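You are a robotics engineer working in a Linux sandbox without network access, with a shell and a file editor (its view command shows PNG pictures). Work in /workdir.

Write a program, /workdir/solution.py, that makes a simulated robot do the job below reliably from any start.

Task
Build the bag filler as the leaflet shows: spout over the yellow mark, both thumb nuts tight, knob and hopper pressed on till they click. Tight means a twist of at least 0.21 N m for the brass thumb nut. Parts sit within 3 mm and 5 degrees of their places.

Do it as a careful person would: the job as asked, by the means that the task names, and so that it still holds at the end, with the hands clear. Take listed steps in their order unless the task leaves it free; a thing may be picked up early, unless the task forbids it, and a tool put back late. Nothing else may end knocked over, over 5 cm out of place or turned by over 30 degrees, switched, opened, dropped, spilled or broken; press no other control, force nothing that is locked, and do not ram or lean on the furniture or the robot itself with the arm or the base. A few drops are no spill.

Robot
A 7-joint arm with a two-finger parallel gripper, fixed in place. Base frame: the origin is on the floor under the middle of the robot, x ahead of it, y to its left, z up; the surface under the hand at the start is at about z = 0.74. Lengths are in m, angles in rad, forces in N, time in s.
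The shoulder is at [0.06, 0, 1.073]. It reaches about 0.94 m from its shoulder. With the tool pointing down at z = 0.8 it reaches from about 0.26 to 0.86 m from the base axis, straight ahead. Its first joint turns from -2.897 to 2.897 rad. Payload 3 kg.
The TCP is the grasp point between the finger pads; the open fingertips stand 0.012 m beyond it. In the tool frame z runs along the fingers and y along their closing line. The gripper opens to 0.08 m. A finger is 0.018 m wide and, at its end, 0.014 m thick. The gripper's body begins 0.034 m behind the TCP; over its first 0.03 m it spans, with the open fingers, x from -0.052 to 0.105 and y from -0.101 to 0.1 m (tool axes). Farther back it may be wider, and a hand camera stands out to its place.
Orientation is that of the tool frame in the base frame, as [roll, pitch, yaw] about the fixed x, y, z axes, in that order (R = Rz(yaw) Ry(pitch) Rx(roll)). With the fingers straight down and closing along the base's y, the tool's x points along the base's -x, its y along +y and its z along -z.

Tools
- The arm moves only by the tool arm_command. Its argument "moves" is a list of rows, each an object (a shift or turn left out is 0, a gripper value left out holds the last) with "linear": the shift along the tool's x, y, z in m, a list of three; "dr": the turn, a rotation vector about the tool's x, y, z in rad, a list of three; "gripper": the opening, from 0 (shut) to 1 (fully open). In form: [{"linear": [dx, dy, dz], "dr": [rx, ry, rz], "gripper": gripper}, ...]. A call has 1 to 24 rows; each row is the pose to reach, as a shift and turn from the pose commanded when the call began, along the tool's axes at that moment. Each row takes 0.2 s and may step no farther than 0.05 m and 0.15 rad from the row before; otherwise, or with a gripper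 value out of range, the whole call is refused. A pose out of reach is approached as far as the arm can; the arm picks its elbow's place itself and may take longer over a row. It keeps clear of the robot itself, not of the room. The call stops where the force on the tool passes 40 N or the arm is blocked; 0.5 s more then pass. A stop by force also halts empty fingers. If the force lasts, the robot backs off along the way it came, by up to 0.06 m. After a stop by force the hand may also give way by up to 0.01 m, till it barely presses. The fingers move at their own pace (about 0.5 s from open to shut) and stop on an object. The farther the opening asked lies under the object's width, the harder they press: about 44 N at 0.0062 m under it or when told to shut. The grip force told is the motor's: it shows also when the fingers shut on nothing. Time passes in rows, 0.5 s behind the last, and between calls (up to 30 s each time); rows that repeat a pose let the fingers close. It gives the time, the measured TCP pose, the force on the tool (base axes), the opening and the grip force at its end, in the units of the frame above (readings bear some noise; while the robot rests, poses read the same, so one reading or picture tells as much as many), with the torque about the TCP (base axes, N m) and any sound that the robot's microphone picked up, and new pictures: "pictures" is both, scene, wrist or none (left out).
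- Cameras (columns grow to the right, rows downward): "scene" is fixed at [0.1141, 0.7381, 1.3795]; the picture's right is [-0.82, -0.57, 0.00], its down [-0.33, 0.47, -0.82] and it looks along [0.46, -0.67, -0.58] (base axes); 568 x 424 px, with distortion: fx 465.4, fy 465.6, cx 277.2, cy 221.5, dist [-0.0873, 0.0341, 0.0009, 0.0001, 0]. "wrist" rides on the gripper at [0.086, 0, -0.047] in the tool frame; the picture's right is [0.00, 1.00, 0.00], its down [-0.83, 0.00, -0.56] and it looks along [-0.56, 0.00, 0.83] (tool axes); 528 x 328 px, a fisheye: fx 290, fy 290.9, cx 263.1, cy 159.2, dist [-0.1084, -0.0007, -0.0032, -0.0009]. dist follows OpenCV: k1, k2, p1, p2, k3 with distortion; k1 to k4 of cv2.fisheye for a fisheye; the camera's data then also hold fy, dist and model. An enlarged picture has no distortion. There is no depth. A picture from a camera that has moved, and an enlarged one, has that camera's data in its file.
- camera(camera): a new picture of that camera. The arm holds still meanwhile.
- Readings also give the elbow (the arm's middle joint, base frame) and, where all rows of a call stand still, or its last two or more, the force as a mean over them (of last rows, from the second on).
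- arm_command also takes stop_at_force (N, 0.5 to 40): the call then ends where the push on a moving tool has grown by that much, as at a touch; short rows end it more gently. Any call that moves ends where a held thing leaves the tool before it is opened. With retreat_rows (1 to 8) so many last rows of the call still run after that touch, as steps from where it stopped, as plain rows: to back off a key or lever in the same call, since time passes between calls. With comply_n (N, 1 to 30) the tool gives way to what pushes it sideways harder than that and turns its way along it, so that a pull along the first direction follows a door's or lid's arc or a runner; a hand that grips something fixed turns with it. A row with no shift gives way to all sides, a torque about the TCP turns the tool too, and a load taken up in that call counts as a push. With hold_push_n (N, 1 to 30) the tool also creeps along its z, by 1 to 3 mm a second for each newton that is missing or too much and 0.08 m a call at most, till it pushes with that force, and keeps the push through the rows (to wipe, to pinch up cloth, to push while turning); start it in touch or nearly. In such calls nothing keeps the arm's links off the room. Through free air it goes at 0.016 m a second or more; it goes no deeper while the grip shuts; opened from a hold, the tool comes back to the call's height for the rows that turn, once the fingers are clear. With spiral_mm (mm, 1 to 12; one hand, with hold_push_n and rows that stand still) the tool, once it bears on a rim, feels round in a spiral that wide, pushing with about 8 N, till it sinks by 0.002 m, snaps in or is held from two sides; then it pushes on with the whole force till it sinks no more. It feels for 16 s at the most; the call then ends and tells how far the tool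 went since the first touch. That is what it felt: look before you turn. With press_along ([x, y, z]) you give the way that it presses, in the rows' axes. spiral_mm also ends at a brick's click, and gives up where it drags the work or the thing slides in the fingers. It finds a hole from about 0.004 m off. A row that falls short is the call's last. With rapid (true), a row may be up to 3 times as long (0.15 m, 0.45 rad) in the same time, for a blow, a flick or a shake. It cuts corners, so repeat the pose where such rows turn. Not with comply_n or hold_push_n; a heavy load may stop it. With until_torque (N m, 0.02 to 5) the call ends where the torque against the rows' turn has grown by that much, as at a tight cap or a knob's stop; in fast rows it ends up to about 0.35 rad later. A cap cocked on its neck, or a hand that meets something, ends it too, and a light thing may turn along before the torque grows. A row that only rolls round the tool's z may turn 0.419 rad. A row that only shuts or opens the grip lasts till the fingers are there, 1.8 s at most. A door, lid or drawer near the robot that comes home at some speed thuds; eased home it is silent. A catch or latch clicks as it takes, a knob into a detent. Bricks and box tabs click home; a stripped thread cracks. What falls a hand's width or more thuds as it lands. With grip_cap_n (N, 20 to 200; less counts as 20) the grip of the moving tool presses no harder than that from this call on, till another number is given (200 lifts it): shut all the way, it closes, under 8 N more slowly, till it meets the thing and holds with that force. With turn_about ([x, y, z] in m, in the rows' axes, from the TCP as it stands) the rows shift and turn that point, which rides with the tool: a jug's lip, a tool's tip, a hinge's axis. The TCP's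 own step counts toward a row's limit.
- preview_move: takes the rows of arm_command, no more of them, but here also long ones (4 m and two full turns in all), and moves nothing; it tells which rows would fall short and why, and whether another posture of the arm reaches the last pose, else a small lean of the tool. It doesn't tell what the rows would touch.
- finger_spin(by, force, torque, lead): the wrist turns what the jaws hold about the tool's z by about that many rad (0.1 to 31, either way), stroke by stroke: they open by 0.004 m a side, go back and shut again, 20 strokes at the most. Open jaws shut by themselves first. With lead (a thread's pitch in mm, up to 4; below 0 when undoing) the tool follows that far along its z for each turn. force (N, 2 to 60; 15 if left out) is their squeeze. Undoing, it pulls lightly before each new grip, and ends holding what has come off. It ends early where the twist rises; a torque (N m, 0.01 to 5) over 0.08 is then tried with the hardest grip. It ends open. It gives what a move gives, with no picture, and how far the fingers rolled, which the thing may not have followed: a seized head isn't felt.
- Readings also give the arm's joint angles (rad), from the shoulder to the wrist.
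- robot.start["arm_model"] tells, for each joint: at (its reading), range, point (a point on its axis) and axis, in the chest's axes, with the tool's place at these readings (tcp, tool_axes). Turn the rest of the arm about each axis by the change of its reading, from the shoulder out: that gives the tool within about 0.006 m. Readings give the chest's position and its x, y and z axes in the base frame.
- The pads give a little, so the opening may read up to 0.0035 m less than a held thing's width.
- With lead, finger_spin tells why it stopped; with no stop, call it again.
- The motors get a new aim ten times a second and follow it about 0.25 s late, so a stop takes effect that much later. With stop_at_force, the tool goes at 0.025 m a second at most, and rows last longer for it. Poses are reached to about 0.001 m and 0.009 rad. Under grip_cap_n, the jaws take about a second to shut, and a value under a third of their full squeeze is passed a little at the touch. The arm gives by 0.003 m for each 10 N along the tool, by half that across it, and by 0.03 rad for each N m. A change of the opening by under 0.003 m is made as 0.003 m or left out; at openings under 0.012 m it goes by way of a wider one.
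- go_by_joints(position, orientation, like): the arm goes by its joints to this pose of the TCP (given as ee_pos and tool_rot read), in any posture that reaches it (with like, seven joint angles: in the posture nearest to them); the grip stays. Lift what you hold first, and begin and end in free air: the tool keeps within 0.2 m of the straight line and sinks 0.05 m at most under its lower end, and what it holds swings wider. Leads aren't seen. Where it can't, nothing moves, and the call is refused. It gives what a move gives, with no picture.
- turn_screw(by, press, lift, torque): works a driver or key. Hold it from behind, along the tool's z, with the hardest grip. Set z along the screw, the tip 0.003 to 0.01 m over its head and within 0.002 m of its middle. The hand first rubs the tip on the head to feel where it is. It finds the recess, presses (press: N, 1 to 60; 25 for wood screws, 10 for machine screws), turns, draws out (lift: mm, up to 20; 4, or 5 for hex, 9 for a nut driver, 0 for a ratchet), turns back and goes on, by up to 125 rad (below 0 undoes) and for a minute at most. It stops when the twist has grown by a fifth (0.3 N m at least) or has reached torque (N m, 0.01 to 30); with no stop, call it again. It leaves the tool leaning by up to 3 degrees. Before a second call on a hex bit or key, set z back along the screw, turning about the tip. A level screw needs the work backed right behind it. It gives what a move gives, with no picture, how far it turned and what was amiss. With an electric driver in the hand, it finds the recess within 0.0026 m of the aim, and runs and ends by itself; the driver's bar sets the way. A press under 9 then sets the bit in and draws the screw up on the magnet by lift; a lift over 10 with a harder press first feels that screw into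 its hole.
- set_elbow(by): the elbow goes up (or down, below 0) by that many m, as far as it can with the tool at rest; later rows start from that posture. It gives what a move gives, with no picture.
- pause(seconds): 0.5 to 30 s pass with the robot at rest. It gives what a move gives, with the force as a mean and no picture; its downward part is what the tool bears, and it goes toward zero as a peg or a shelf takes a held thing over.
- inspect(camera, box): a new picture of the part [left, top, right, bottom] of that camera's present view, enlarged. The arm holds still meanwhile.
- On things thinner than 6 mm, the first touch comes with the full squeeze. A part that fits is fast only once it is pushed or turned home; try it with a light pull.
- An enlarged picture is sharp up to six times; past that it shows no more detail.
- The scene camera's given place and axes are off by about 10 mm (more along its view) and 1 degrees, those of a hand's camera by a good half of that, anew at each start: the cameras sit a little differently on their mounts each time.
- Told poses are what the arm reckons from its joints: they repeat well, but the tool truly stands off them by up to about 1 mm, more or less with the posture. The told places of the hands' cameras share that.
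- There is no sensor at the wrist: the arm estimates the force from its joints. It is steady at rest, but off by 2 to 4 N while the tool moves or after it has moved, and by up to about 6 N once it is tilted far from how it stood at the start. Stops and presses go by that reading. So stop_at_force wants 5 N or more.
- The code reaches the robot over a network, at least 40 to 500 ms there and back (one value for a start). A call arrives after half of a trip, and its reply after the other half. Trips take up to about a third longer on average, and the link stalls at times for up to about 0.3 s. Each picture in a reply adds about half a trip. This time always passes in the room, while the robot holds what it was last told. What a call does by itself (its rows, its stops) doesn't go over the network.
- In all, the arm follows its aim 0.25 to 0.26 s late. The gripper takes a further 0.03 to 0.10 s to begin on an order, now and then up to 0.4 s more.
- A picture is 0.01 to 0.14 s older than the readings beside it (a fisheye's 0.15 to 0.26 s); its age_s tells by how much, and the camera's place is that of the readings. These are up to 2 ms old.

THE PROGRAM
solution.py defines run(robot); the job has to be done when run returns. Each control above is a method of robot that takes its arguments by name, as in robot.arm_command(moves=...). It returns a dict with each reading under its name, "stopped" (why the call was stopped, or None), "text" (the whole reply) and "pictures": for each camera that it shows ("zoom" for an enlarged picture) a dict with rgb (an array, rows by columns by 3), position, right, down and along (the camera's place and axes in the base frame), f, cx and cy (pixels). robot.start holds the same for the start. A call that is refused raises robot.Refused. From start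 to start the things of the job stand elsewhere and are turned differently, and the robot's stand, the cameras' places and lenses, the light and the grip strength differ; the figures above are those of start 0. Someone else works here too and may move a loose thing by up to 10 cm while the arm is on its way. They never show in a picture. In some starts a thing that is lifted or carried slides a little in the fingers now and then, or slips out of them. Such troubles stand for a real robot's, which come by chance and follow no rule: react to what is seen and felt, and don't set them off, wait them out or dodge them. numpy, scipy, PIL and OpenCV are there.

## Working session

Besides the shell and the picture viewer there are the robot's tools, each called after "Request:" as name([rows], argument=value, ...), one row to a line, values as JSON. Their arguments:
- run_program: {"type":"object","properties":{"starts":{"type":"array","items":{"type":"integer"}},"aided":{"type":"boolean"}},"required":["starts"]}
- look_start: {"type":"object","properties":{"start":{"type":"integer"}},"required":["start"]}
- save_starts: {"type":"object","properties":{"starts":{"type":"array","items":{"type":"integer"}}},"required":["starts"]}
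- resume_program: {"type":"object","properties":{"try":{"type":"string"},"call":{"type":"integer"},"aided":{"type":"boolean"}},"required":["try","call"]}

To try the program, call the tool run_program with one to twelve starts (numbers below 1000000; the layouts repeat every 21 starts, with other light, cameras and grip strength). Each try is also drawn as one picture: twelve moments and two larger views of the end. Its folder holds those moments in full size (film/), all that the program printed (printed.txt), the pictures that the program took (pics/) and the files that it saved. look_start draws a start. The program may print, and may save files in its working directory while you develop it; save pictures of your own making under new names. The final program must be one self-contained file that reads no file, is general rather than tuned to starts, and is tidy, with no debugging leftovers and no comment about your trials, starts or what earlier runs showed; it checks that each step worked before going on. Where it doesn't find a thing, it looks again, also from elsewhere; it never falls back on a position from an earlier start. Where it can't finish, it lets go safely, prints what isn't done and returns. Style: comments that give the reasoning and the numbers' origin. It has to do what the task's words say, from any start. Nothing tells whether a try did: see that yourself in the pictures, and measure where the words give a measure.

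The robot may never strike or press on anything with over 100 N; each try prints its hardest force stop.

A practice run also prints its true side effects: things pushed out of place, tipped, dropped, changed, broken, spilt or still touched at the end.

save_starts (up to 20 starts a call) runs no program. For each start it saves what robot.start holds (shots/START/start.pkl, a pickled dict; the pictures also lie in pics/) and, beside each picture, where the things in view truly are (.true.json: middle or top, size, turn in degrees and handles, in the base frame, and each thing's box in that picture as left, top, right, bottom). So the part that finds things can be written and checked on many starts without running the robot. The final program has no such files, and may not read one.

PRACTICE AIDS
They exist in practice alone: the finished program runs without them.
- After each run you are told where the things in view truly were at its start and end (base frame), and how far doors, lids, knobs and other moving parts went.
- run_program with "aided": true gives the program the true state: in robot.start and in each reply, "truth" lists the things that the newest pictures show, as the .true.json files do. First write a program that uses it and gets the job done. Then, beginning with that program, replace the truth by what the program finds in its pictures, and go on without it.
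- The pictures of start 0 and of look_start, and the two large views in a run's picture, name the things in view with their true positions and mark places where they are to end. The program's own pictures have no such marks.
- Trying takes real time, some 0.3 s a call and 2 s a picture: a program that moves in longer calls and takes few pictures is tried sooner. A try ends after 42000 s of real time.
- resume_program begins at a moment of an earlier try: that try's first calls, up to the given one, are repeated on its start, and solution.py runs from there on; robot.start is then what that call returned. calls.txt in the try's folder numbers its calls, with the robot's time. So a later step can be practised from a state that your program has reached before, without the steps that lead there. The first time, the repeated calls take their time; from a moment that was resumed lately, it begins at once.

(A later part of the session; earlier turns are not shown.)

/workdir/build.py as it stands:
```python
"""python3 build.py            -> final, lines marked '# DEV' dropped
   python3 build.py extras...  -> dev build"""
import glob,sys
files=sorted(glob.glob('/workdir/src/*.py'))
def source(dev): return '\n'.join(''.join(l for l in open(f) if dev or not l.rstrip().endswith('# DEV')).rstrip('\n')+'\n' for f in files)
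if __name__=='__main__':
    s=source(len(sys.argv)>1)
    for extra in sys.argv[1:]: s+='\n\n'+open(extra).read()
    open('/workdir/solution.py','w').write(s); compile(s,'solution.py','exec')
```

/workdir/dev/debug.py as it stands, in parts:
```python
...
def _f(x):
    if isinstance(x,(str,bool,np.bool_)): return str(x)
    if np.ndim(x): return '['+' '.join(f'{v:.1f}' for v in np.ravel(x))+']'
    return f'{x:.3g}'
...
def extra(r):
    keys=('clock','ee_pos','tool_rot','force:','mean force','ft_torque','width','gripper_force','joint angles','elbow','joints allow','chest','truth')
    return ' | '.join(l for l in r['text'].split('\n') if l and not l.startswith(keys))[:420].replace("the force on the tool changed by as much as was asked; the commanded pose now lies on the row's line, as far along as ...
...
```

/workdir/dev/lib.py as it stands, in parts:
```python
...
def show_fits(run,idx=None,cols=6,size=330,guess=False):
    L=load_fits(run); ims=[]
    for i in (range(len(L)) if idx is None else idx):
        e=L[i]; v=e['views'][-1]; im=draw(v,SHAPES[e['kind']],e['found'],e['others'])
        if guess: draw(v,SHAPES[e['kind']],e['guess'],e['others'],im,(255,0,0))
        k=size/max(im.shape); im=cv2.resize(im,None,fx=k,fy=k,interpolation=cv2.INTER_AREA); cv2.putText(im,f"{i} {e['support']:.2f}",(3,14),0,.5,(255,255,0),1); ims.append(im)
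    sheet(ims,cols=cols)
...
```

Request:
run_program(starts=[0])

```text
start 0: the program ran to its end; ended at 1306 s after 485 calls; force stops 0; side effects: none; picture: runs/010_start0/film.png
truly, at the start (base frame, m): filler base middle [0.579, 0.159, 0.827], turned -89.0 degrees; long sleeve middle [0.76, 0.245, 0.795], turned 90.0 degrees; short sleeve middle [0.801, 0.44, 0.764], turned 34.0 degrees; long sleeve middle [0.76, 0.065, 0.795], turned 90.0 degrees; short sleeve middle [0.492, 0.182, 0.753], turned 154.0 degrees; white slide bed middle [0.565, 0.345, 0.748], turned -2.0 degrees; steel spout middle [0.698, 0.0, 0.76], turned 95.0 degrees; green portion slide middle [0.543, -0.084, 0.756], turned -27.0 degrees; grey top plate middle [0.69, 0.442, 0.745], turned 11.0 degrees; green hopper lid middle [0.514, -0.261, 0.756], turned -48.0 degrees; brass thumb nut middle [0.682, 0.197, 0.748], turned -133.0 degrees; brass thumb nut middle [0.662, -0.072, 0.748], turned -15.0 degrees; red slide knob middle [0.696, 0.093, 0.756], turned 82.0 degrees; hopper middle [0.709, -0.165, 0.779], turned -175.0 degrees; grinding cone middle [0.655, -0.305, 0.783], turned -90.0 degrees; wooden mill drawer middle [0.596, -0.405, 0.762], turned -90.0 degrees
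truly, at the end (base frame, m): filler base middle [0.579, 0.159, 0.827], turned -89.0 degrees; long sleeve middle [0.577, 0.259, 0.801], turned 98.0 degrees; short sleeve middle [0.577, 0.259, 0.872], turned 79.0 degrees; long sleeve middle [0.581, 0.059, 0.801], turned 93.0 degrees; white slide bed middle [0.579, 0.159, 0.857], turned -89.0 degrees; steel spout middle [0.578, 0.198, 0.837], turned 147.0 degrees; green portion slide middle [0.563, 0.159, 0.875], turned -89.0 degrees; grey top plate middle [0.579, 0.159, 0.891], turned 91.0 degrees; green hopper lid middle [0.579, 0.158, 0.974], turned -2.0 degrees; brass thumb nut middle [0.577, 0.259, 0.905], turned -30.0 degrees; brass thumb nut middle [0.581, 0.059, 0.904], turned -59.0 degrees; red slide knob middle [0.536, 0.132, 0.893], turned -81.0 degrees; hopper middle [0.579, 0.159, 0.926], turned -145.0 degrees; peg board middle [0.76, 0.155, 0.755], turned -90.0 degrees; leaflet middle [0.903, 0.162, 0.873], turned -90.0 degrees
 strokes: 7 | stopped: the twist at the wrist rose to the torque asked for
   spin [1.2 1.2 8.1] 44.2 #53
     > 375 finger_spin fingers rolled: 8.238 | strokes: 6 | stopped: the twist at the wrist rose to the torque asked for
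   spin [1.0 1.3 7.7] 44.2 #53
     > 376 finger_spin fingers rolled: 10.332 | strokes: 10 | stopped: the twist at the wrist rose to the torque asked for
   spin [0.7 1.3 7.6] 44.2 #53
   check [-0.6 2.0 -1.4 -0.0 0.0 -0.0] 0.719 #54
KNOB call 380 sim 1155 cpu 132 real 6482
   plan 0.395 [-5.0 -5.0] 0 579 #54
   hover [-0.3 0.8 0.0] 0.746 0.74 #55
   grip 25.3 43.9 [-0.2 0.6 0.8] [0.3 0.2 0.1 -1.0 0.3 7.2] #55
   first [0.9 0.2 -0.9 -0.0 0.3 0.0] 0.9 #56
   host [1.0 -2.4 0.0 0.0 -0.0 -3.8] 0.583 #57
   slide [0.2 -0.6 -0.5 0.0 -45.0 -0.0] 0.9 True #58
   slide [0.3 0.1 0.4 -0.0 6.1 0.0] 0.9 False #59
   down [1.3 0.1 0.1] [-1.7 -0.6 4.7] #59
     > 406 arm_command heard: snap
   press [1.2 0.2 -2.0] [-8.5 -0.9 26.6] #59
   check [-0.9 1.0 0.4 0.0 -0.0 0.0] 0.759 #60
HOPPER call 410 sim 1202 cpu 137 real 6690
   plan 0.000192 [0.0 0.0] 0 554 #60
   hover [0.6 0.6 -0.0] 0.988 0.74 #61
   grip 2.5 27 [-0.1 -0.5 2.0] [-0.3 -0.5 -1.0 5.6 -3.0 -7.0] #61
   first [0.3 0.1 1.9 -0.0 -1.7 0.0] 0.944 #62
   host [-0.5 1.3 -0.0 -0.0 -0.0 -4.3] 0.885 #63
   slide [-0.0 0.1 0.0 0.0 3.6 0.0] 0.74 False #64
     > 431 arm_command stopped in row 2: FORCE
   down [0.7 0.1 0.8] [0.2 -0.1 1.7] #64
     > 432 arm_command stopped in row 8: FORCE
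   press [0.4 0.0 0.7] [0.9 0.3 1.6] #64
   check [-0.1 -0.0 -0.8 -0.0 -0.0 0.0] 0.955 #65
     > 440 arm_command heard: snap
   press [0.3 -0.7 -1.7] [-6.8 -0.8 28.0] #65
   check [-0.5 0.2 -2.1 -0.0 -0.0 -0.0] 0.955 #66
LID call 443 sim 1252 cpu 140 real 6928
   plan 9.47e-06 [-0.0 0.0] 0 446 #66
   hover [1.1 0.5 0.0] 0.807 0.74 #67
   grip 22.9 43.6 [1.3 0.6 0.7] [-0.0 -0.5 -0.6 1.6 5.0 6.2] #67
   first [0.8 -0.3 0.6 0.0 -8.7 0.0] 0.852 #68
   host [1.2 1.4 -0.0 0.0 0.0 -0.0] 0.87 #69
   slide [0.5 0.1 0.0 -0.0 -42.2 -0.0] 0.86 True #70
   slide [-0.6 -0.0 0.2 0.0 42.8 0.0] 0.796 True #71
   slide [0.6 0.1 -0.1 -0.0 -46.8 -0.0] 0.843 True #72
   slide [-0.4 0.1 0.1 -0.0 35.6 0.0] 0.852 True #73
     > 469 arm_command stopped in row 7: FORCE
   down [-1.0 0.4 3.6] [0.0 0.9 0.8] #73
   host [-0.7 -0.6 -0.0 0.0 0.0 0.0] 0.911 #74
   slide [0.2 0.1 -0.1 -0.0 -7.2 -0.0] 0.861 False #75
   down [-0.8 0.2 -2.1] [-0.8 0.1 2.3] #75
   check [1.0 -1.0 -1.4 0.0 0.0 0.0] 0.867 #76
The bag filler is built.
END real 7153
```

```bash
cd /workdir/runs/010_start0; cut -c1-330 printed.txt | sed -n 1,135p
```

```text
SURVEY call 52 sim 83 cpu 42 real 199 [2.1 1.2 -4.9 3.5 8.8 -15.5] bed[564.3 343.9 748] top[689.7 440.1 745] sli[541.4 -85.4 756] hop[708.7 -166.1 779] lid[513.1 -262 756] spo[697 -1.2 759.8] nut[661.6 -73.4 748] nut[680.9 195.5 748] kno[695.6 92 755.9] lon[759.5 63.8 794.8] lon[759.7 243.5 794.2] sho[491 180.5 753.5] sho[801.5 
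LONG SLEEVE call 52 sim 83 cpu 42 real 199
   plan 3.08 [0.0 -0.0] 36 653 #-1
   hover [0.3 1.8 0.0] 0.785 0.747 #0
   grip 18.1 44 [1.1 0.3 0.8] [-0.0 0.2 0.4 3.6 -2.0 6.6] #0
   first [-0.3 -0.2 -1.0 -0.0 10.5 0.0] 0.894 #1
   host [0.2 0.2 -0.0 -0.0 -0.0 1.2] 0.806 #2
   slide [0.4 0.3 0.2 -0.0 1.1 0.0] 0.935 False #3
   down [0.2 1.0 36.2] [1.9 4.6 0.7] #3
   check [-0.1 0.1 -0.0 -0.0 0.0 -0.0] 0.868 #4
LONG SLEEVE call 79 sim 155 cpu 46 real 367
   plan 3.08 [0.0 0.0] 36 615 #4
   hover [0.7 1.3 0.0] 0.915 0.747 #5
   grip 19.3 43.9 [0.9 -0.5 1.3] [-0.6 -0.9 -0.1 -0.6 0.0 -0.2] #5
   first [0.2 0.4 -0.0 -0.0 7.3 0.0] 0.635 #6
   host [0.2 -0.4 -0.0 -0.0 -0.0 3.5] 0.842 #7
   slide [-0.2 -0.1 -0.0 -0.0 1.6 0.0] 0.644 False #8
   down [0.5 1.4 36.1] [4.0 3.0 1.1] #8
   check [-0.3 0.2 -0.6 0.0 0.0 -0.0] 0.88 #9
BED call 105 sim 198 cpu 51 real 469
   plan 3.59 [20.0 20.0] 0 477 #9
   hover [0.4 0.4 -0.0] 0.881 0.74 #10
   grip 55.8 43.9 [-0.3 0.4 1.8] [0.2 0.4 0.4 -5.7 -0.1 -2.4] #10
   first [0.1 0.6 -0.4 -0.0 -13.2 -1.3] 0.874 #11
   host [-0.5 0.9 -0.0 0.0 0.0 -8.7] 0.842 #12
   slide [0.0 -0.8 -0.1 0.0 6.3 -3.1] 0.827 True #13
   slide [-0.1 -0.1 0.2 -0.0 -0.7 1.2] 0.824 False #14
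   down [0.3 -0.7 -0.0] [0.4 0.7 4.8] #14
   check [0.7 -0.4 -0.9 -0.0 -0.0 0.3] 0.935 #15
SPOUT call 134 sim 242 cpu 56 real 584
   plan 1.77 [-5.0 -5.0] 19.6 539 #15
   hover [0.4 1.0 0.0] 0.961 0.74 #16
   grip 39 43.8 [0.9 1.2 0.3] [-0.2 -0.6 0.0 -1.9 5.3 -3.6] #16
   first [0.1 -0.6 -0.2 0.0 -4.4 -0.0] 0.862 #17
   host [1.0 -0.5 -0.0 0.0 -0.0 1.5] 0.909 #18
   slide [0.5 0.0 0.2 -0.0 1.6 0.0] 0.843 False #19
   down [-0.1 0.1 19.6] [0.4 0.5 0.5] #19
   check [-0.3 -0.2 -1.5 -0.0 -0.0 0.0] 0.968 #20
SHORT SLEEVE call 159 sim 282 cpu 63 real 669
   plan 2.08 [-25.0 -25.0] 0 710 #20
   hover [3.8 2.4 0.0] 0.691 0.748 #21
     > 167 arm_command stopped in row 4: FORCE
Trouble: the fingers did not get round the short sleeve.
SURVEY call 204 sim 350 cpu 100 real 861 [2.1 1.2 -4.9 3.5 8.8 -15.5] top[689.2 440.2 745] sli[541.8 -85.1 756] hop[708.5 -166.3 779] lid[513.3 -261.6 756] nut[661.8 -73.4 748] nut[681 195.3 748] kno[695.6 92.1 755.9] sho[491.4 180.7 753.5] sho[800.6 437.7 763.2] bas[579.2 158.4 828] lon[577.7 258.4 801.5] lon[580.7 58.4 801.5] 
SHORT SLEEVE call 204 sim 350 cpu 100 real 861
   plan 2.07 [-25.0 -25.0] 0 708 #21
   hover [1.1 1.9 -0.0] 0.808 0.75 #22
   grip 19.1 44.7 [0.2 1.4 0.0] [-0.3 -0.0 -0.7 -7.4 -6.7 -1.8] #22
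   first [0.5 -0.2 0.6 0.0 11.9 -0.0] 0.943 #23
   host [-0.0 -1.2 -0.0 -0.0 0.0 6.1] 0.807 #24
   slide [-0.0 0.1 0.1 -0.0 0.5 0.0] 0.957 False #25
     > 225 arm_command stopped in row 13: FORCE
   down [0.4 0.7 0.6] [1.1 2.4 0.8] #25
   check [-0.2 1.0 -0.9 -0.0 -0.0 -0.0] 0.802 #26
SHORT SLEEVE call 229 sim 418 cpu 104 real 1042
   plan 1.27 [-10.0 -10.0] 0 367 #26
   hover [0.3 0.8 -0.0] 0.691 0.74 #27
   grip 18 44.1 [-0.2 0.9 -0.3] [0.6 -0.1 0.1 3.9 1.5 1.6] #27
   first [-2.2 -0.2 0.7 -0.0 10.7 0.0] 0.939 #28
   host [0.3 -0.1 -0.0 -0.0 -0.0 -3.2] 0.752 #29
   slide [0.1 -0.0 -0.2 0.0 3.3 -0.0] 1 False #30
     > 250 arm_command stopped in row 13: FORCE
   down [1.0 0.0 -0.6] [0.4 0.8 -0.1] #30
   check [-0.3 1.3 -0.3 0.0 0.0 0.0] 0.75 #31
SLIDE call 254 sim 458 cpu 112 real 1186
   plan 1.09 [15.0 15.0] 0 460 #31
   hover [0.5 0.7 0.0] 0.966 0.74 #32
   grip 44.2 44.2 [0.0 0.9 0.7] [0.2 0.6 0.1 -5.6 -5.8 0.1] #32
   first [-0.2 -0.4 0.0 0.0 10.0 -1.1] 0.952 #33
   host [-0.9 1.6 -0.0 0.0 -0.0 -3.6] 0.959 #34
   slide [0.1 0.4 -0.0 0.0 -0.8 3.9] 0.938 False #35
   down [0.6 -0.3 -0.1] [-0.1 1.2 2.8] #35
   check [0.4 0.2 0.6 -0.0 0.0 -6.2] 0.863 #36
TOP PLATE call 279 sim 493 cpu 115 real 1291
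   plan 0.169 [0.0 0.0] 0 689 #36
   hover [0.1 1.4 -0.0] 0.987 0.74 #37
   grip 51.7 43.3 [0.1 1.1 1.7] [0.9 0.9 0.4 0.6 -2.0 3.0] #37
   first [-1.8 -0.3 -0.2 0.0 4.7 -2.5] 1 #38
   host [1.3 1.7 -0.0 0.0 0.0 11.2] 0.778 #39
   slide [0.7 0.4 0.1 0.0 1.1 0.2] 0.95 False #40
     > 300 arm_command stopped in row 7: FORCE
   down [-0.2 0.5 4.3] [-1.5 3.3 1.7] #40
   check [-1.5 -0.7 0.1 -0.0 0.0 -12.4] 0.755 #41
NUT call 304 sim 531 cpu 118 real 1433
   aside nut [422.3 373.0 740.0] -10 #41
   hover [0.2 0.9 -0.0] 0.609 0.74 #42
   grip 28.5 44 [0.5 0.2 1.1] [0.7 0.0 -0.4 0.9 -3.5 2.0] #42
   first [-1.4 0.5 0.9 -0.0 9.0 0.0] 0.868 #43
   slide [0.1 -0.7 -0.0 0.0 1.1 -0.0] 0.868 False #44
   plan 0.111 [-0.0 0.0] 0 446 #44
   hover [0.2 0.3 0.0] 0.589 0.74 #45
   grip 28.5 44.1 [0.9 0.2 1.3] [0.5 -0.1 0.0 -0.6 -2.0 -6.2] #45
   first [-5.2 -0.0 2.8 0.0 -13.9 0.0] 0.914 #46
   host [-1.5 -1.5 -0.0 -0.0 -0.0 -7.4] 0.778 #47
   slide [-0.1 0.2 -0.0 -0.0 -2.1 -0.0] 0.82 False #48
     > 343 arm_command stopped in row 4: FORCE
   down [0.2 -0.2 7.0] [1.9 1.0 0.7] #48
     > 344 finger_spin fingers rolled: 18.326 | strokes: 7
   spin [0.5 0.0 3.0] 44.9 #48
     > 345 finger_spin fingers rolled: 15.708 | strokes: 6
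   spin [0.4 0.5 0.2] 44.9 #48
   check [1.5 0.9 -2.5 0.0 0.0 -0.0] 0.832 #49
NUT call 349 sim 719 cpu 126 real 2611
   plan 0.834 [0.0 0.0] 0 530 #49
   hover [1.3 -0.1 0.0] 0.689 0.74 #50
   grip 28.5 43.7 [2.6 0.5 1.1] [0.2 0.3 -0.3 -3.6 5.0 7.4] #50
   first [-3.4 -0.1 2.8 -0.0 -24.8 -0.0] 0.948 #51
   host [0.5 -0.5 -0.0 -0.0 -0.0 -5.3] 0.776 #52
   slide [0.5 -0.1 0.1 0.0 2.4 0.0] 0.914 False #53
     > 369 arm_command stopped in row 7: FORCE
   down [0.3 0.3 18.8] [0.6 0.5 1.4] #53
     > 370 finger_spin fingers rolled: 15.01 | strokes: 6
   spin [1.6 1.1 14.2] 44.5 #53
     > 371 finger_spin fingers rolled: 12.566 | strokes: 7
   spin [1.3 1.2 11.2] 44.5 #53
     > 372 finger_spin fingers rolled: 15.533 | strokes: 6
   spin [1.8 0.9 9.2] 44.5 #53
     > 373 finger_spin fingers rolled: 1.937 | strokes: 3 | stopped: the twist at the wrist rose to the torque asked for
   spin [1.6 1.2 8.2] 44.2 #53
     > 374 finger_spin fingers rolled: 6.667 | strokes: 7 | stopped: the twist at the wrist rose to the torque asked for
   spin [1.2 1.2 8.1] 44.2 #53
     > 375 finger_spin fingers rolled: 8.238 | strokes: 6 | stopped: the twist at the wrist rose to the torque asked for
   spin [1.0 1.3 7.7] 44.2 #53
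     > 376 finger_spin fingers rolled: 10.332 | strokes: 10 | stopped: the twist at the wrist rose to the torque asked for
   spin [0.7 1.3 7.6] 44.2 #53
   check [-0.6 2.0 -1.4 -0.0 0.0 -0.0] 0.719 #54
KNOB call 380 sim 1155 cpu 132 real 6482
   plan 0.395 [-5.0 -5.0] 0 579 #54
   hover [-0.3 0.8 0.0] 0.746 0.74 #55
   grip 25.3 43.9 [-0.2 0.6 0.8] [0.3 0.2 0.1 -1.0 0.3 7.2] #55
   first [0.9 0.2 -0.9 -0.0 0.3 0.0] 0.9 #56
   host [1.0 -2.4 0.0 0.0 -0.0 -3.8] 0.583 #57
   slide [0.2 -0.6 -0.5 0.0 -45.0 -0.0] 0.9 True #58
   slide [0.3 0.1 0.4 -0.0 6.1 0.0] 0.9 False #59
   down [1.3 0.1 0.1] [-1.7 -0.6 4.7] #59
```

View /workdir/runs/010_start0/film.png

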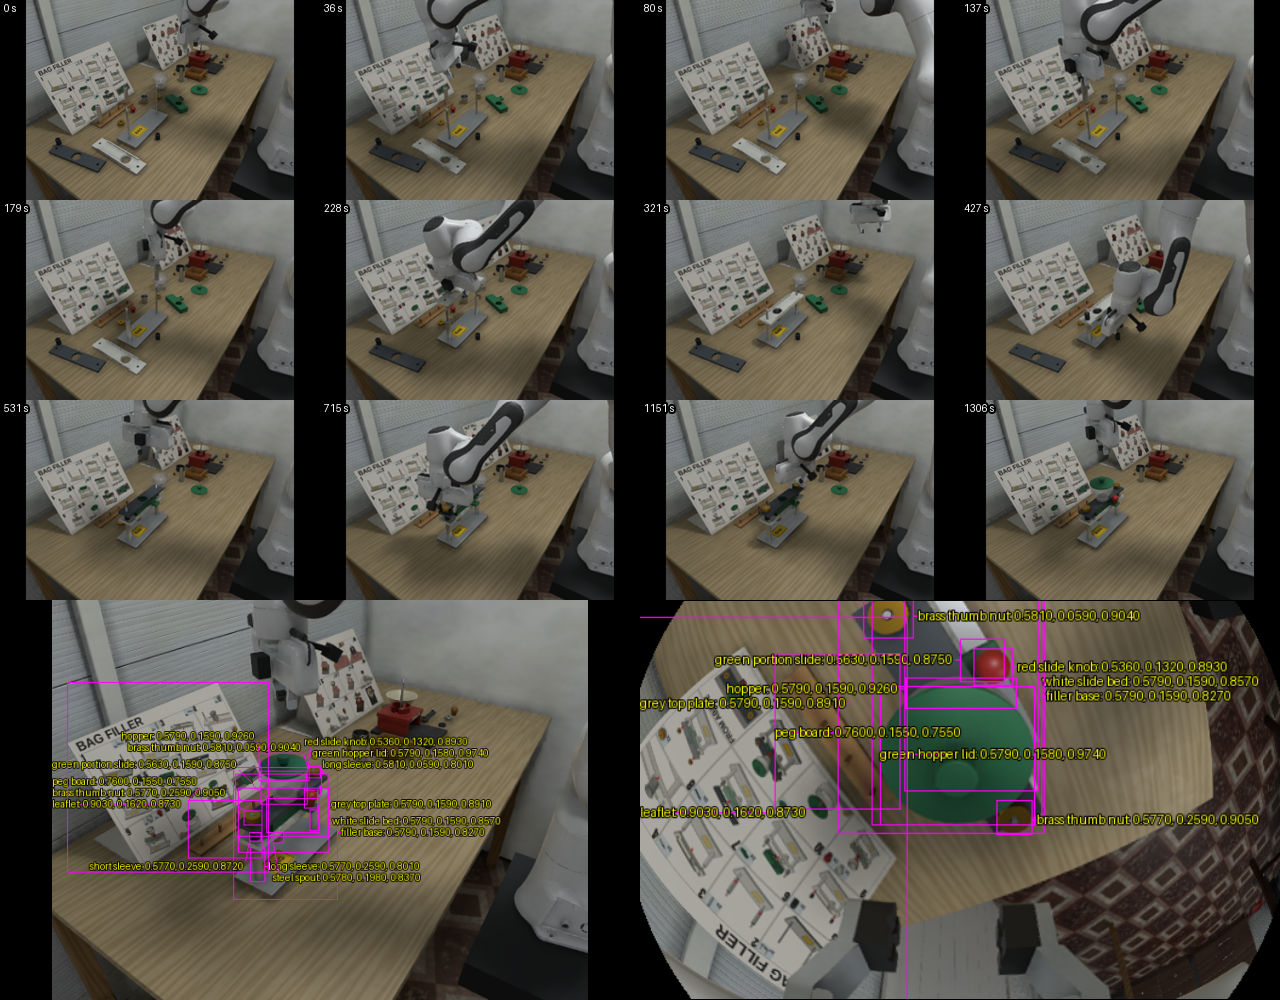

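```bash
cd /workdir/runs; for d in 007_*; do echo $d $(stat -c %y $d/solution.py | cut -c12-19) $(stat -c %y $d/log.pkl | cut -c12-19) $(stat -c %y $d/film.png | cut -c12-19) $(tail -1 $d/calls.txt); done; nproc; sed -n '343,347p;369,378p' 010_start0/calls.txt; cd ../dev; python3 -c "
from lib import *
show_fits('010_start0',[21,22,27,28,39,41,42,43,45,46,47,49,50,51,54,55,57,60],cols=6,size=260)"
```

```text
007_start0 16:09:08 16:16:33 00:00:00 82 74.0 s inspect
007_start10 16:08:08 16:15:59 00:00:00 82 72.2 s inspect
007_start12 16:09:01 16:16:59 00:00:00 82 81.6 s inspect
007_start13 16:08:07 16:16:54 00:00:00 82 92.4 s inspect
007_start14 16:08:00 16:15:59 00:00:00 82 78.9 s inspect
007_start15 16:07:21 16:16:21 00:00:00 82 91.0 s inspect
007_start17 16:07:20 16:16:41 00:00:00 82 94.4 s inspect
007_start18 16:09:08 16:17:09 00:00:00 82 81.6 s inspect
007_start3 16:08:48 16:16:51 00:00:00 82 79.7 s inspect
007_start4 16:08:09 16:15:54 00:00:00 82 73.4 s inspect
007_start5 16:07:20 16:15:16 00:00:00 82 71.3 s inspect
007_start8 16:07:18 16:15:01 00:00:00 82 72.9 s inspect
2
343 590.5 s arm_command
344 653.5 s finger_spin
345 715.0 s finger_spin
346 716.2 s arm_command
347 717.3 s arm_command
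369 750.0 s arm_command
370 809.1 s finger_spin
371 875.1 s finger_spin
372 937.0 s finger_spin
373 969.1 s finger_spin
374 1020.4 s finger_spin
375 1076.6 s finger_spin
376 1151.0 s finger_spin
377 1152.1 s arm_command
378 1153.3 s arm_command
```

View /workdir/pics/m.png

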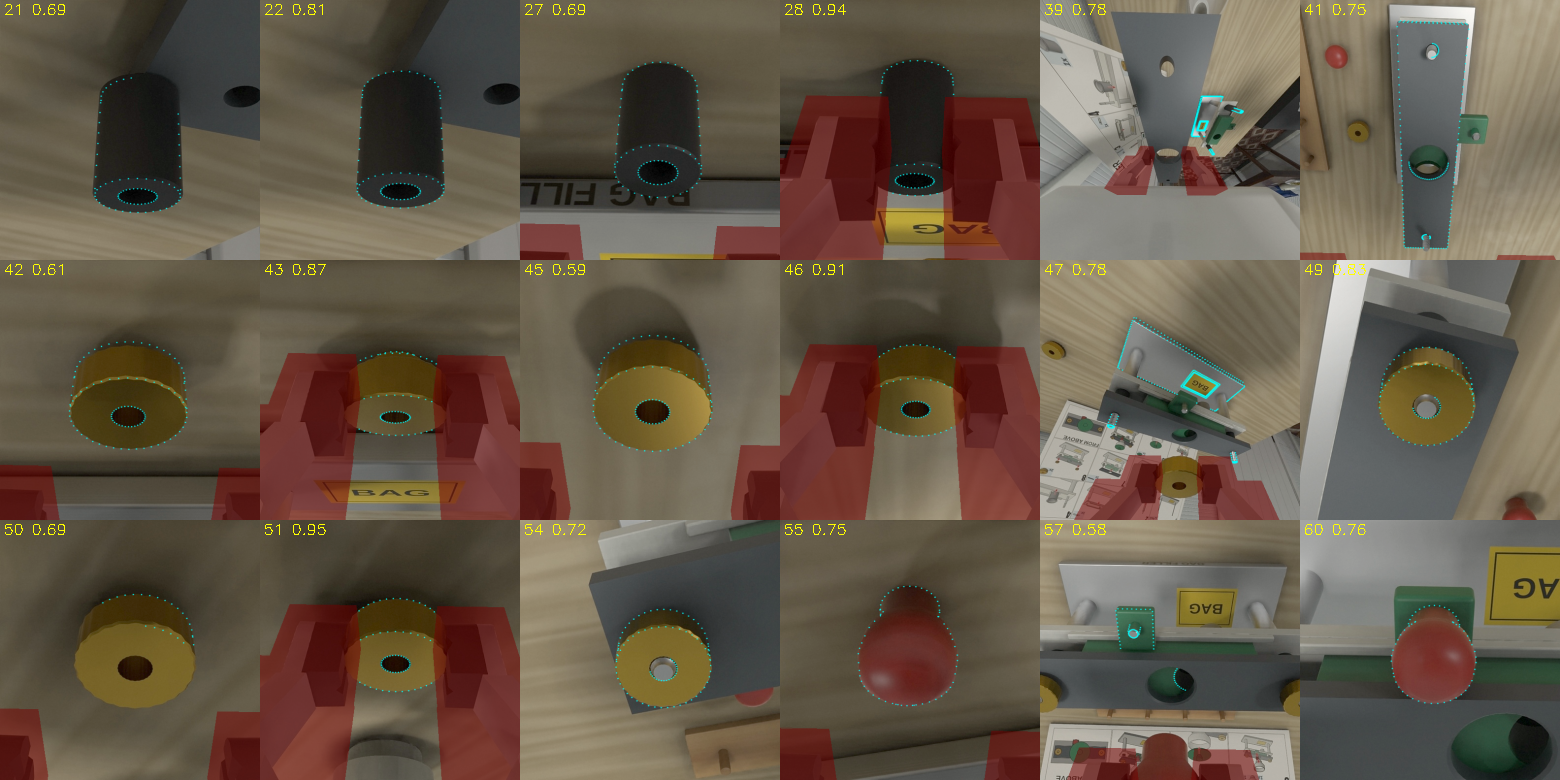

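```bash
cd /workdir; free -m | head -2; cat /sys/fs/cgroup/memory.max 2>/dev/null; cat > dev/x_nut.py <<'E'
def run(robot):
    import time
    t0=time.time(); r=robot.start; print([k for k in r]); print(r['text'][:900])
    key=[k for k in r if 'joint' in k and 'angle' in k][0]
    def show(tag,r): print(tag,f"sim {r['clock']:.1f} real {time.time()-t0:.0f}",_f(np.array(r['ee_pos'])*1e3),f"j7 {r[key][6]:.2f}",_f(r['force']),r['ft_torque'],_f(r['width']*1e3),r['gripper_force'],extra(r)[:150],flush=True); return r
    def roll(by,step,lead,pre=(),**k):
        n=int(np.ceil(abs(by)/step-1e-6))
        return robot.arm_command(moves=list(pre)+[{'linear':[0,0,lead*by*i/n/6.283],'dr':[0,0,by*i/n]} for i in range(1,n+1)],**k)
    r=show('cap',robot.arm_command(moves=[{'gripper':0}]*2,grip_cap_n=20))
    for i in range(11):
        r=show('fwd',roll(1.7-r[key][6],.418,.00125,until_torque=.1))
        if r['stopped']: break
        r=show('back',roll(-3.28-r[key][6],.418,0,[{'gripper':.5}]))
        r=show('shut',robot.arm_command(moves=[{'gripper':0}]))
    show('rest',robot.arm_command(moves=[{}]*3))
    r=show('open',robot.arm_command(moves=[{'gripper':.5}]*2))
    r=show('back',roll(-2-r[key][6],.418,0))
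    r=show('shut',robot.arm_command(moves=[{'gripper':0}]))
    for i in range(8): r=show('20N',roll(.06,.03,0))
    r=show('full',robot.arm_command(moves=[{'gripper':0}]*2,grip_cap_n=200))
    for i in range(10): r=show('44N',roll(.09,.03,0))
    r=show('open',robot.arm_command(moves=[{'gripper':.5}]*2))
E
python3 build.py dev/debug.py dev/x_nut.py
```

```text
               total        used        free      shared  buff/cache   available
Mem:            3984         328        3588          13         289        3656
```

Request:
resume_program(try="010_start0", call=343)

```text
start 0: the program ran to its end; ended at 619 s after 26 calls; force stops 0; side effects: none; picture: runs/011_start0/film.png
truly, at the start (base frame, m): filler base middle [0.579, 0.159, 0.827], turned -89.0 degrees; long sleeve middle [0.76, 0.245, 0.795], turned 90.0 degrees; short sleeve middle [0.801, 0.44, 0.764], turned 34.0 degrees; long sleeve middle [0.76, 0.065, 0.795], turned 90.0 degrees; short sleeve middle [0.492, 0.182, 0.753], turned 154.0 degrees; white slide bed middle [0.565, 0.345, 0.748], turned -2.0 degrees; steel spout middle [0.698, 0.0, 0.76], turned 95.0 degrees; green portion slide middle [0.543, -0.084, 0.756], turned -27.0 degrees; grey top plate middle [0.69, 0.442, 0.745], turned 11.0 degrees; green hopper lid middle [0.514, -0.261, 0.756], turned -48.0 degrees; brass thumb nut middle [0.682, 0.197, 0.748], turned -133.0 degrees; brass thumb nut middle [0.662, -0.072, 0.748], turned -15.0 degrees; red slide knob middle [0.696, 0.093, 0.756], turned 82.0 degrees; hopper middle [0.709, -0.165, 0.779], turned -175.0 degrees; grinding cone middle [0.655, -0.305, 0.783], turned -90.0 degrees; wooden mill drawer middle [0.596, -0.405, 0.762], turned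 -90.0 degrees
truly, at the end (base frame, m): filler base middle [0.579, 0.159, 0.827], turned -89.0 degrees; long sleeve middle [0.577, 0.259, 0.801], turned 98.0 degrees; short sleeve middle [0.576, 0.259, 0.872], turned 79.0 degrees; long sleeve middle [0.581, 0.059, 0.801], turned 93.0 degrees; white slide bed middle [0.579, 0.159, 0.857], turned -89.0 degrees; steel spout middle [0.578, 0.198, 0.838], turned 143.0 degrees; green portion slide middle [0.563, 0.158, 0.875], turned -89.0 degrees; grey top plate middle [0.579, 0.159, 0.891], turned 91.0 degrees; green hopper lid middle [0.514, -0.261, 0.756], turned -48.0 degrees; brass thumb nut middle [0.577, 0.259, 0.911], turned 21.0 degrees; hopper middle [0.709, -0.165, 0.779], turned -175.0 degrees; peg board middle [0.76, 0.155, 0.755], turned -90.0 degrees; leaflet middle [0.903, 0.162, 0.873], turned -90.0 degrees
.4] j7 -0.43 [1.5 -1.8 0.0] [0.0, 0.24, 0.03] 28.6 22.5 stopped in row 3: the torque grew by the amount asked; the commanded pose is now the measured one
rest sim 593.7 real 36 [576.0 258.3 920.4] j7 -0.43 [1.1 -1.0 -0.2] [0.01, 0.25, 0.03] 28.6 22.7 
open sim 594.8 real 40 [576.0 258.3 920.4] j7 -0.43 [0.9 -0.6 -0.1] [0.0, 0.25, 0.0] 39.8 0.0 
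back sim 596.2 real 42 [576.2 258.4 920.4] j7 -1.94 [0.7 1.5 -0.7] [-0.26, 0.22, -0.08] 39.8 0.1 
shut sim 597.6 real 49 [576.3 258.8 920.2] j7 -1.94 [2.8 2.8 -0.1] [-0.08, 0.11, -0.04] 28.6 16.9 
20N sim 598.6 real 56 [576.3 258.8 920.2] j7 -1.88 [3.3 2.9 0.2] [-0.1, 0.2, -0.16] 28.6 17.3 
20N sim 599.5 real 64 [576.3 258.8 920.2] j7 -1.82 [3.5 5.8 -0.4] [-0.37, 0.22, -0.18] 28.6 17.1 
20N sim 600.5 real 72 [576.3 258.8 920.1] j7 -1.77 [3.0 3.8 0.2] [-0.07, 0.2, -0.1] 28.6 17.6 
20N sim 601.5 real 80 [576.3 258.8 920.1] j7 -1.71 [2.0 2.9 0.1] [-0.07, 0.05, -0.05] 28.6 17.2 
20N sim 602.5 real 87 [576.3 258.8 920.1] j7 -1.65 [2.3 4.5 0.7] [-0.13, 0.2, -0.05] 28.6 16.8 
20N sim 603.4 real 95 [576.3 258.8 920.1] j7 -1.59 [2.1 4.4 -1.2] [-0.22, 0.17, -0.06] 28.6 16.4 
20N sim 604.4 real 103 [576.2 258.8 920.1] j7 -1.53 [1.5 3.3 1.1] [-0.08, 0.01, -0.16] 28.6 17.5 
20N sim 605.4 real 111 [576.2 258.8 920.1] j7 -1.47 [3.0 2.9 -0.1] [-0.17, 0.22, -0.1] 28.6 17.2 
full sim 606.4 real 119 [576.2 258.8 920.1] j7 -1.47 [3.0 2.9 -0.1] [-0.18, 0.2, -0.11] 28.5 42.2 
44N sim 607.5 real 129 [576.2 258.7 920.1] j7 -1.39 [2.0 4.3 0.3] [-0.16, 0.09, -0.07] 28.5 42.5 
44N sim 608.7 real 138 [576.2 258.7 920.1] j7 -1.31 [1.4 1.9 0.4] [-0.02, 0.01, -0.02] 28.5 43.0 
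44N sim 609.9 real 148 [576.2 258.7 920.0] j7 -1.22 [3.1 2.8 1.0] [-0.09, 0.36, -0.1] 28.5 43.1 
44N sim 611.0 real 157 [576.2 258.7 920.0] j7 -1.13 [2.2 4.6 0.8] [-0.18, 0.16, -0.12] 28.5 42.9 
44N sim 612.2 real 167 [576.1 258.7 920.0] j7 -1.04 [3.2 2.3 0.2] [-0.03, 0.15, -0.09] 28.5 42.8 
44N sim 613.4 real 177 [576.2 258.7 920.0] j7 -0.95 [0.8 3.3 0.1] [-0.23, 0.26, 0.02] 28.5 42.6 
44N sim 614.6 real 187 [576.1 258.8 920.0] j7 -0.87 [0.1 0.6 0.7] [-0.14, 0.19, -0.12] 28.5 42.5 
44N sim 615.8 real 197 [576.1 258.8 919.9] j7 -0.78 [-0.7 1.1 -0.2] [-0.02, 0.06, -0.02] 28.5 43.0 
44N sim 616.9 real 208 [576.1 258.8 919.9] j7 -0.69 [-0.9 1.3 0.7] [-0.11, 0.11, -0.13] 28.5 42.9 
44N sim 618.1 real 218 [576.1 258.8 919.9] j7 -0.61 [-0.3 0.2 -0.2] [-0.04, 0.08, -0.12] 28.5 43.0 
open sim 619.3 real 222 [576.1 258.8 919.9] j7 -0.60 [-0.3 0.1 0.1] [-0.04, 0.05, -0.19] 40.5 0.0
```

```bash
cd /workdir/runs/011_start0; head -22 printed.txt | cut -c1-420
```

```text
['stopped', 'text', 'clock', 'ee_pos', 'tool_rot', 'force', 'ft_torque', 'width', 'gripper_force', 'joint angles', 'elbow', "joints allow a turn about the tool's z of", 'chest position', 'chest axes', 'stopped in row 4', 'pictures', 'arm_model']
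clock: 590.5
ee_pos: [0.5763, 0.2581, 0.9204]
tool_rot: [-3.14, 0.004, -1.812]
force: [1.9, 1.0, 0.7]
ft_torque: [-0.1, 0.25, -0.06]
width: 0.0285
gripper_force: 44.1
joint angles: [0.237, 0.291, 0.232, 2.112, -0.094, 0.745, -0.803]
elbow: [0.218, 0.0581, 1.353]
joints allow a turn about the tool's z of: [2.967, -3.316]
chest position: [-0.0001, 0.0002, 1.0728]
chest axes: [[1.0, 0.0, 0.0], [0.0, 1.0, 0.0], [0.0, 0.0, 1.0]]
stopped in row 4: the force on the tool changed by as much as was asked; the commanded pose now lies on the row's line, as far along as the tool got
cap sim 591.5 real 14 [576.3 258.1 920.4] j7 -0.80 [1.7 1.3 0.5] [-0.12, 0.22, -0.04] 28.6 22.8 
fwd sim 592.5 real 25 [576.0 258.3 920.4] j7 -0.43 [1.5 -1.8 0.0] [0.0, 0.24, 0.03] 28.6 22.5 stopped in row 3: the torque grew by the amount asked; the commanded pose is now the measured one
rest sim 593.7 real 36 [576.0 258.3 920.4] j7 -0.43 [1.1 -1.0 -0.2] [0.01, 0.25, 0.03] 28.6 22.7 
open sim 594.8 real 40 [576.0 258.3 920.4] j7 -0.43 [0.9 -0.6 -0.1] [0.0, 0.25, 0.0] 39.8 0.0 
back sim 596.2 real 42 [576.2 258.4 920.4] j7 -1.94 [0.7 1.5 -0.7] [-0.26, 0.22, -0.08] 39.8 0.1 
shut sim 597.6 real 49 [576.3 258.8 920.2] j7 -1.94 [2.8 2.8 -0.1] [-0.08, 0.11, -0.04] 28.6 16.9 
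20N sim 598.6 real 56 [576.3 258.8 920.2] j7 -1.88 [3.3 2.9 0.2] [-0.1, 0.2, -0.16] 28.6 17.3 
20N sim 599.5 real 64 [576.3 258.8 920.2] j7 -1.82 [3.5 5.8 -0.4] [-0.37, 0.22, -0.18] 28.6 17.1 
```

```bash
cd /workdir; python3 - <<'E'
p='dev/x_nut.py'; s=open(p).read()
s=s.replace("; print([k for k in r]); print(r['text'][:900])","")
s=s.replace("until_torque=.1))","until_torque=.3))").replace("if r['stopped']: break","if r['stopped'] and i>4: break")
s=s.replace("for i in range(8): r=show('20N',roll(.06,.03,0))","for i in range(6): r=show('20N',roll(.1,.05,0))")
s=s.replace("for i in range(10): r=show('44N',roll(.09,.03,0))","for i in range(9): r=show('44N',roll(.1,.05,0))")
s=s.replace('''_f(np.array(r['ee_pos'])*1e3),''','''_f(np.array(r['ee_pos'])*1e3-[570,250,900]),''').replace("extra(r)[:150]","extra(r)[:50]")
s=s.replace("r=show('back',roll(-3.28-r[key][6],.418,0,[{'gripper':.5}]))","r=roll(-3.28-r[key][6],.418,0,[{'gripper':.5}])").replace("        r=show('shut',robot.arm_command(moves=[{'gripper':0}]))\n    show('rest'","        r=robot.arm_command(moves=[{'gripper':0}])\n    show('rest'")
open(p,'w').write(s)
E
python3 build.py dev/debug.py dev/x_nut.py
```

```text
(no output)
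```

Request:
resume_program(try="010_start0", call=343)

```text
start 0: the program ran to its end; ended at 701 s after 53 calls; force stops 0; side effects: none; picture: runs/012_start0/film.png
truly, at the start (base frame, m): filler base middle [0.579, 0.159, 0.827], turned -89.0 degrees; long sleeve middle [0.76, 0.245, 0.795], turned 90.0 degrees; short sleeve middle [0.801, 0.44, 0.764], turned 34.0 degrees; long sleeve middle [0.76, 0.065, 0.795], turned 90.0 degrees; short sleeve middle [0.492, 0.182, 0.753], turned 154.0 degrees; white slide bed middle [0.565, 0.345, 0.748], turned -2.0 degrees; steel spout middle [0.698, 0.0, 0.76], turned 95.0 degrees; green portion slide middle [0.543, -0.084, 0.756], turned -27.0 degrees; grey top plate middle [0.69, 0.442, 0.745], turned 11.0 degrees; green hopper lid middle [0.514, -0.261, 0.756], turned -48.0 degrees; brass thumb nut middle [0.682, 0.197, 0.748], turned -133.0 degrees; brass thumb nut middle [0.662, -0.072, 0.748], turned -15.0 degrees; red slide knob middle [0.696, 0.093, 0.756], turned 82.0 degrees; hopper middle [0.709, -0.165, 0.779], turned -175.0 degrees; grinding cone middle [0.655, -0.305, 0.783], turned -90.0 degrees; wooden mill drawer middle [0.596, -0.405, 0.762], turned -90.0 degrees
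truly, at the end (base frame, m): filler base middle [0.579, 0.159, 0.827], turned -89.0 degrees; long sleeve middle [0.577, 0.259, 0.801], turned 98.0 degrees; short sleeve middle [0.577, 0.26, 0.872], turned 79.0 degrees; long sleeve middle [0.581, 0.059, 0.801], turned 93.0 degrees; white slide bed middle [0.579, 0.159, 0.857], turned -89.0 degrees; steel spout middle [0.578, 0.199, 0.837], turned 151.0 degrees; green portion slide middle [0.563, 0.158, 0.875], turned -89.0 degrees; grey top plate middle [0.579, 0.159, 0.891], turned 91.0 degrees; green hopper lid middle [0.514, -0.261, 0.756], turned -48.0 degrees; brass thumb nut middle [0.577, 0.259, 0.904], turned 103.0 degrees; hopper middle [0.709, -0.165, 0.779], turned -175.0 degrees; peg board middle [0.76, 0.155, 0.755], turned -90.0 degrees; leaflet middle [0.903, 0.162, 0.873], turned -90.0 degrees
0.6] [-0.12, 0.04, -0.01] 28.6 21.0 
fwd sim 647.0 real 569 [6.9 8.2 14.0] j7 1.48 [4.2 0.7 0.3] [-0.1, 0.23, -0.08] 28.6 21.5 
fwd sim 656.5 real 667 [6.8 8.0 13.4] j7 1.46 [4.2 1.1 -0.9] [-0.1, 0.25, -0.07] 28.6 22.2 
fwd sim 665.1 real 741 [6.5 8.6 12.9] j7 1.45 [2.1 2.9 0.7] [-0.14, 0.21, 0.05] 29 17.8 
fwd sim 672.8 real 807 [6.1 9.5 12.2] j7 1.46 [1.3 5.2 0.8] [-0.1, 0.19, -0.08] 28.8 16.7 
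fwd sim 679.8 real 860 [6.5 9.3 11.7] j7 -1.91 [2.3 0.0 0.0] [0.06, 0.17, -0.1] 29.4 18.8 stopped in row 5: the torque grew by the amount as
rest sim 681.0 real 875 [6.5 9.4 11.7] j7 -1.91 [3.7 0.2 -0.9] [0.05, 0.15, -0.03] 29.4 18.8 
open sim 682.1 real 882 [5.7 10.0 11.7] j7 -1.91 [-0.6 1.1 -0.5] [-0.09, 0.1, -0.08] 40.4 0.1 
back sim 683.0 real 884 [6.0 9.8 11.9] j7 -2.00 [0.6 0.5 -0.2] [-0.04, 0.13, -0.17] 40.4 0.0 
shut sim 684.4 real 894 [5.3 9.9 11.5] j7 -2.00 [1.2 1.0 -0.6] [0.01, 0.12, 0.01] 29 16.5 
20N sim 685.4 real 906 [5.5 10.0 11.5] j7 -1.91 [1.7 1.3 -0.5] [-0.19, 0.18, 0.12] 29.4 18.9 
20N sim 686.3 real 917 [5.6 10.1 11.5] j7 -1.81 [-1.7 2.4 0.4] [-0.24, 0.19, 0.05] 29.5 19.6 
20N sim 687.3 real 927 [6.0 9.6 11.7] j7 -1.72 [0.6 1.8 0.4] [-0.18, 0.18, -0.01] 29.5 20.1 
20N sim 688.3 real 938 [5.9 9.8 11.7] j7 -1.62 [0.0 0.2 -0.2] [0.02, 0.12, -0.14] 29.3 18.6 
20N sim 689.2 real 950 [6.3 9.3 11.7] j7 -1.53 [0.1 -0.5 0.8] [-0.18, 0.11, 0.12] 28.8 16.3 
20N sim 690.2 real 963 [5.7 10.5 11.7] j7 -1.43 [1.8 2.2 -0.6] [-0.17, 0.34, 0.18] 29.3 18.9 
full sim 691.2 real 975 [5.7 10.5 11.8] j7 -1.43 [2.4 4.8 -0.6] [-0.17, 0.28, 0.14] 28.6 41.9 
44N sim 692.2 real 988 [6.1 10.0 12.0] j7 -1.35 [3.0 2.5 -0.3] [-0.17, 0.3, 0.25] 29 42.9 
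44N sim 693.1 real 1000 [6.3 10.0 12.0] j7 -1.25 [3.6 0.4 1.1] [-0.18, 0.11, 0.21] 29.3 43.9 
44N sim 694.1 real 1013 [6.4 10.1 12.0] j7 -1.15 [4.5 3.2 1.2] [-0.2, 0.21, 0.03] 29 43.0 
44N sim 695.1 real 1025 [6.5 9.5 12.0] j7 -1.06 [4.8 1.8 1.9] [-0.21, 0.24, -0.08] 28.6 40.5 
44N sim 696.1 real 1038 [6.5 10.1 12.0] j7 -0.97 [2.8 1.1 2.8] [0.06, 0.09, 0.39] 28.5 41.1 
44N sim 697.0 real 1051 [6.6 9.8 11.9] j7 -0.88 [5.2 1.2 0.8] [-0.08, 0.22, 0.51] 28.6 41.6 
44N sim 698.0 real 1064 [6.5 9.5 11.9] j7 -0.78 [3.1 0.7 3.0] [-0.12, 0.25, 0.47] 29.1 43.6 
44N sim 699.0 real 1076 [6.6 9.1 11.8] j7 -0.67 [2.8 -0.8 3.3] [-0.17, 0.18, 0.19] 29.3 43.7 
44N sim 700.0 real 1090 [6.7 9.3 11.8] j7 -0.58 [4.0 0.1 2.8] [-0.08, 0.29, 0.07] 29 42.4 
open sim 701.1 real 1098 [5.9 9.4 11.4] j7 -0.58 [0.0 1.0 -0.1] [-0.11, 0.08, -0.07] 39.9 0.0
```

```bash
cd /workdir/runs/012_start0; head -14 printed.txt | cut -c1-200
```

```text
cap sim 591.5 real 15 [6.3 8.1 20.4] j7 -0.80 [1.7 1.3 0.5] [-0.12, 0.22, -0.04] 28.6 22.8 
fwd sim 593.2 real 41 [6.1 9.7 19.8] j7 1.60 [1.8 5.7 -0.2] [-0.11, 0.27, -0.07] 28.6 22.6 
fwd sim 601.4 real 114 [6.0 9.7 18.7] j7 1.51 [0.3 4.0 0.4] [-0.02, -0.04, -0.02] 28.6 21.7 
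fwd sim 610.5 real 203 [6.3 9.0 17.8] j7 1.50 [2.0 3.2 0.1] [-0.12, 0.16, -0.12] 28.6 21.3 
fwd sim 619.6 real 289 [6.8 8.1 17.0] j7 1.49 [3.9 0.8 -0.8] [-0.14, 0.08, -0.09] 28.6 21.1 
fwd sim 629.3 real 388 [6.7 8.2 16.4] j7 1.48 [3.8 3.3 -0.4] [-0.27, 0.14, -0.08] 28.6 21.5 
fwd sim 638.9 real 489 [6.7 8.4 14.9] j7 1.48 [3.4 1.1 -0.6] [-0.12, 0.04, -0.01] 28.6 21.0 
fwd sim 647.0 real 569 [6.9 8.2 14.0] j7 1.48 [4.2 0.7 0.3] [-0.1, 0.23, -0.08] 28.6 21.5 
fwd sim 656.5 real 667 [6.8 8.0 13.4] j7 1.46 [4.2 1.1 -0.9] [-0.1, 0.25, -0.07] 28.6 22.2 
fwd sim 665.1 real 741 [6.5 8.6 12.9] j7 1.45 [2.1 2.9 0.7] [-0.14, 0.21, 0.05] 29 17.8 
fwd sim 672.8 real 807 [6.1 9.5 12.2] j7 1.46 [1.3 5.2 0.8] [-0.1, 0.19, -0.08] 28.8 16.7 
fwd sim 679.8 real 860 [6.5 9.3 11.7] j7 -1.91 [2.3 0.0 0.0] [0.06, 0.17, -0.1] 29.4 18.8 stopped in row 5: the torque grew by the amount as
rest sim 681.0 real 875 [6.5 9.4 11.7] j7 -1.91 [3.7 0.2 -0.9] [0.05, 0.15, -0.03] 29.4 18.8 
open sim 682.1 real 882 [5.7 10.0 11.7] j7 -1.91 [-0.6 1.1 -0.5] [-0.09, 0.1, -0.08] 40.4 0.1 
```

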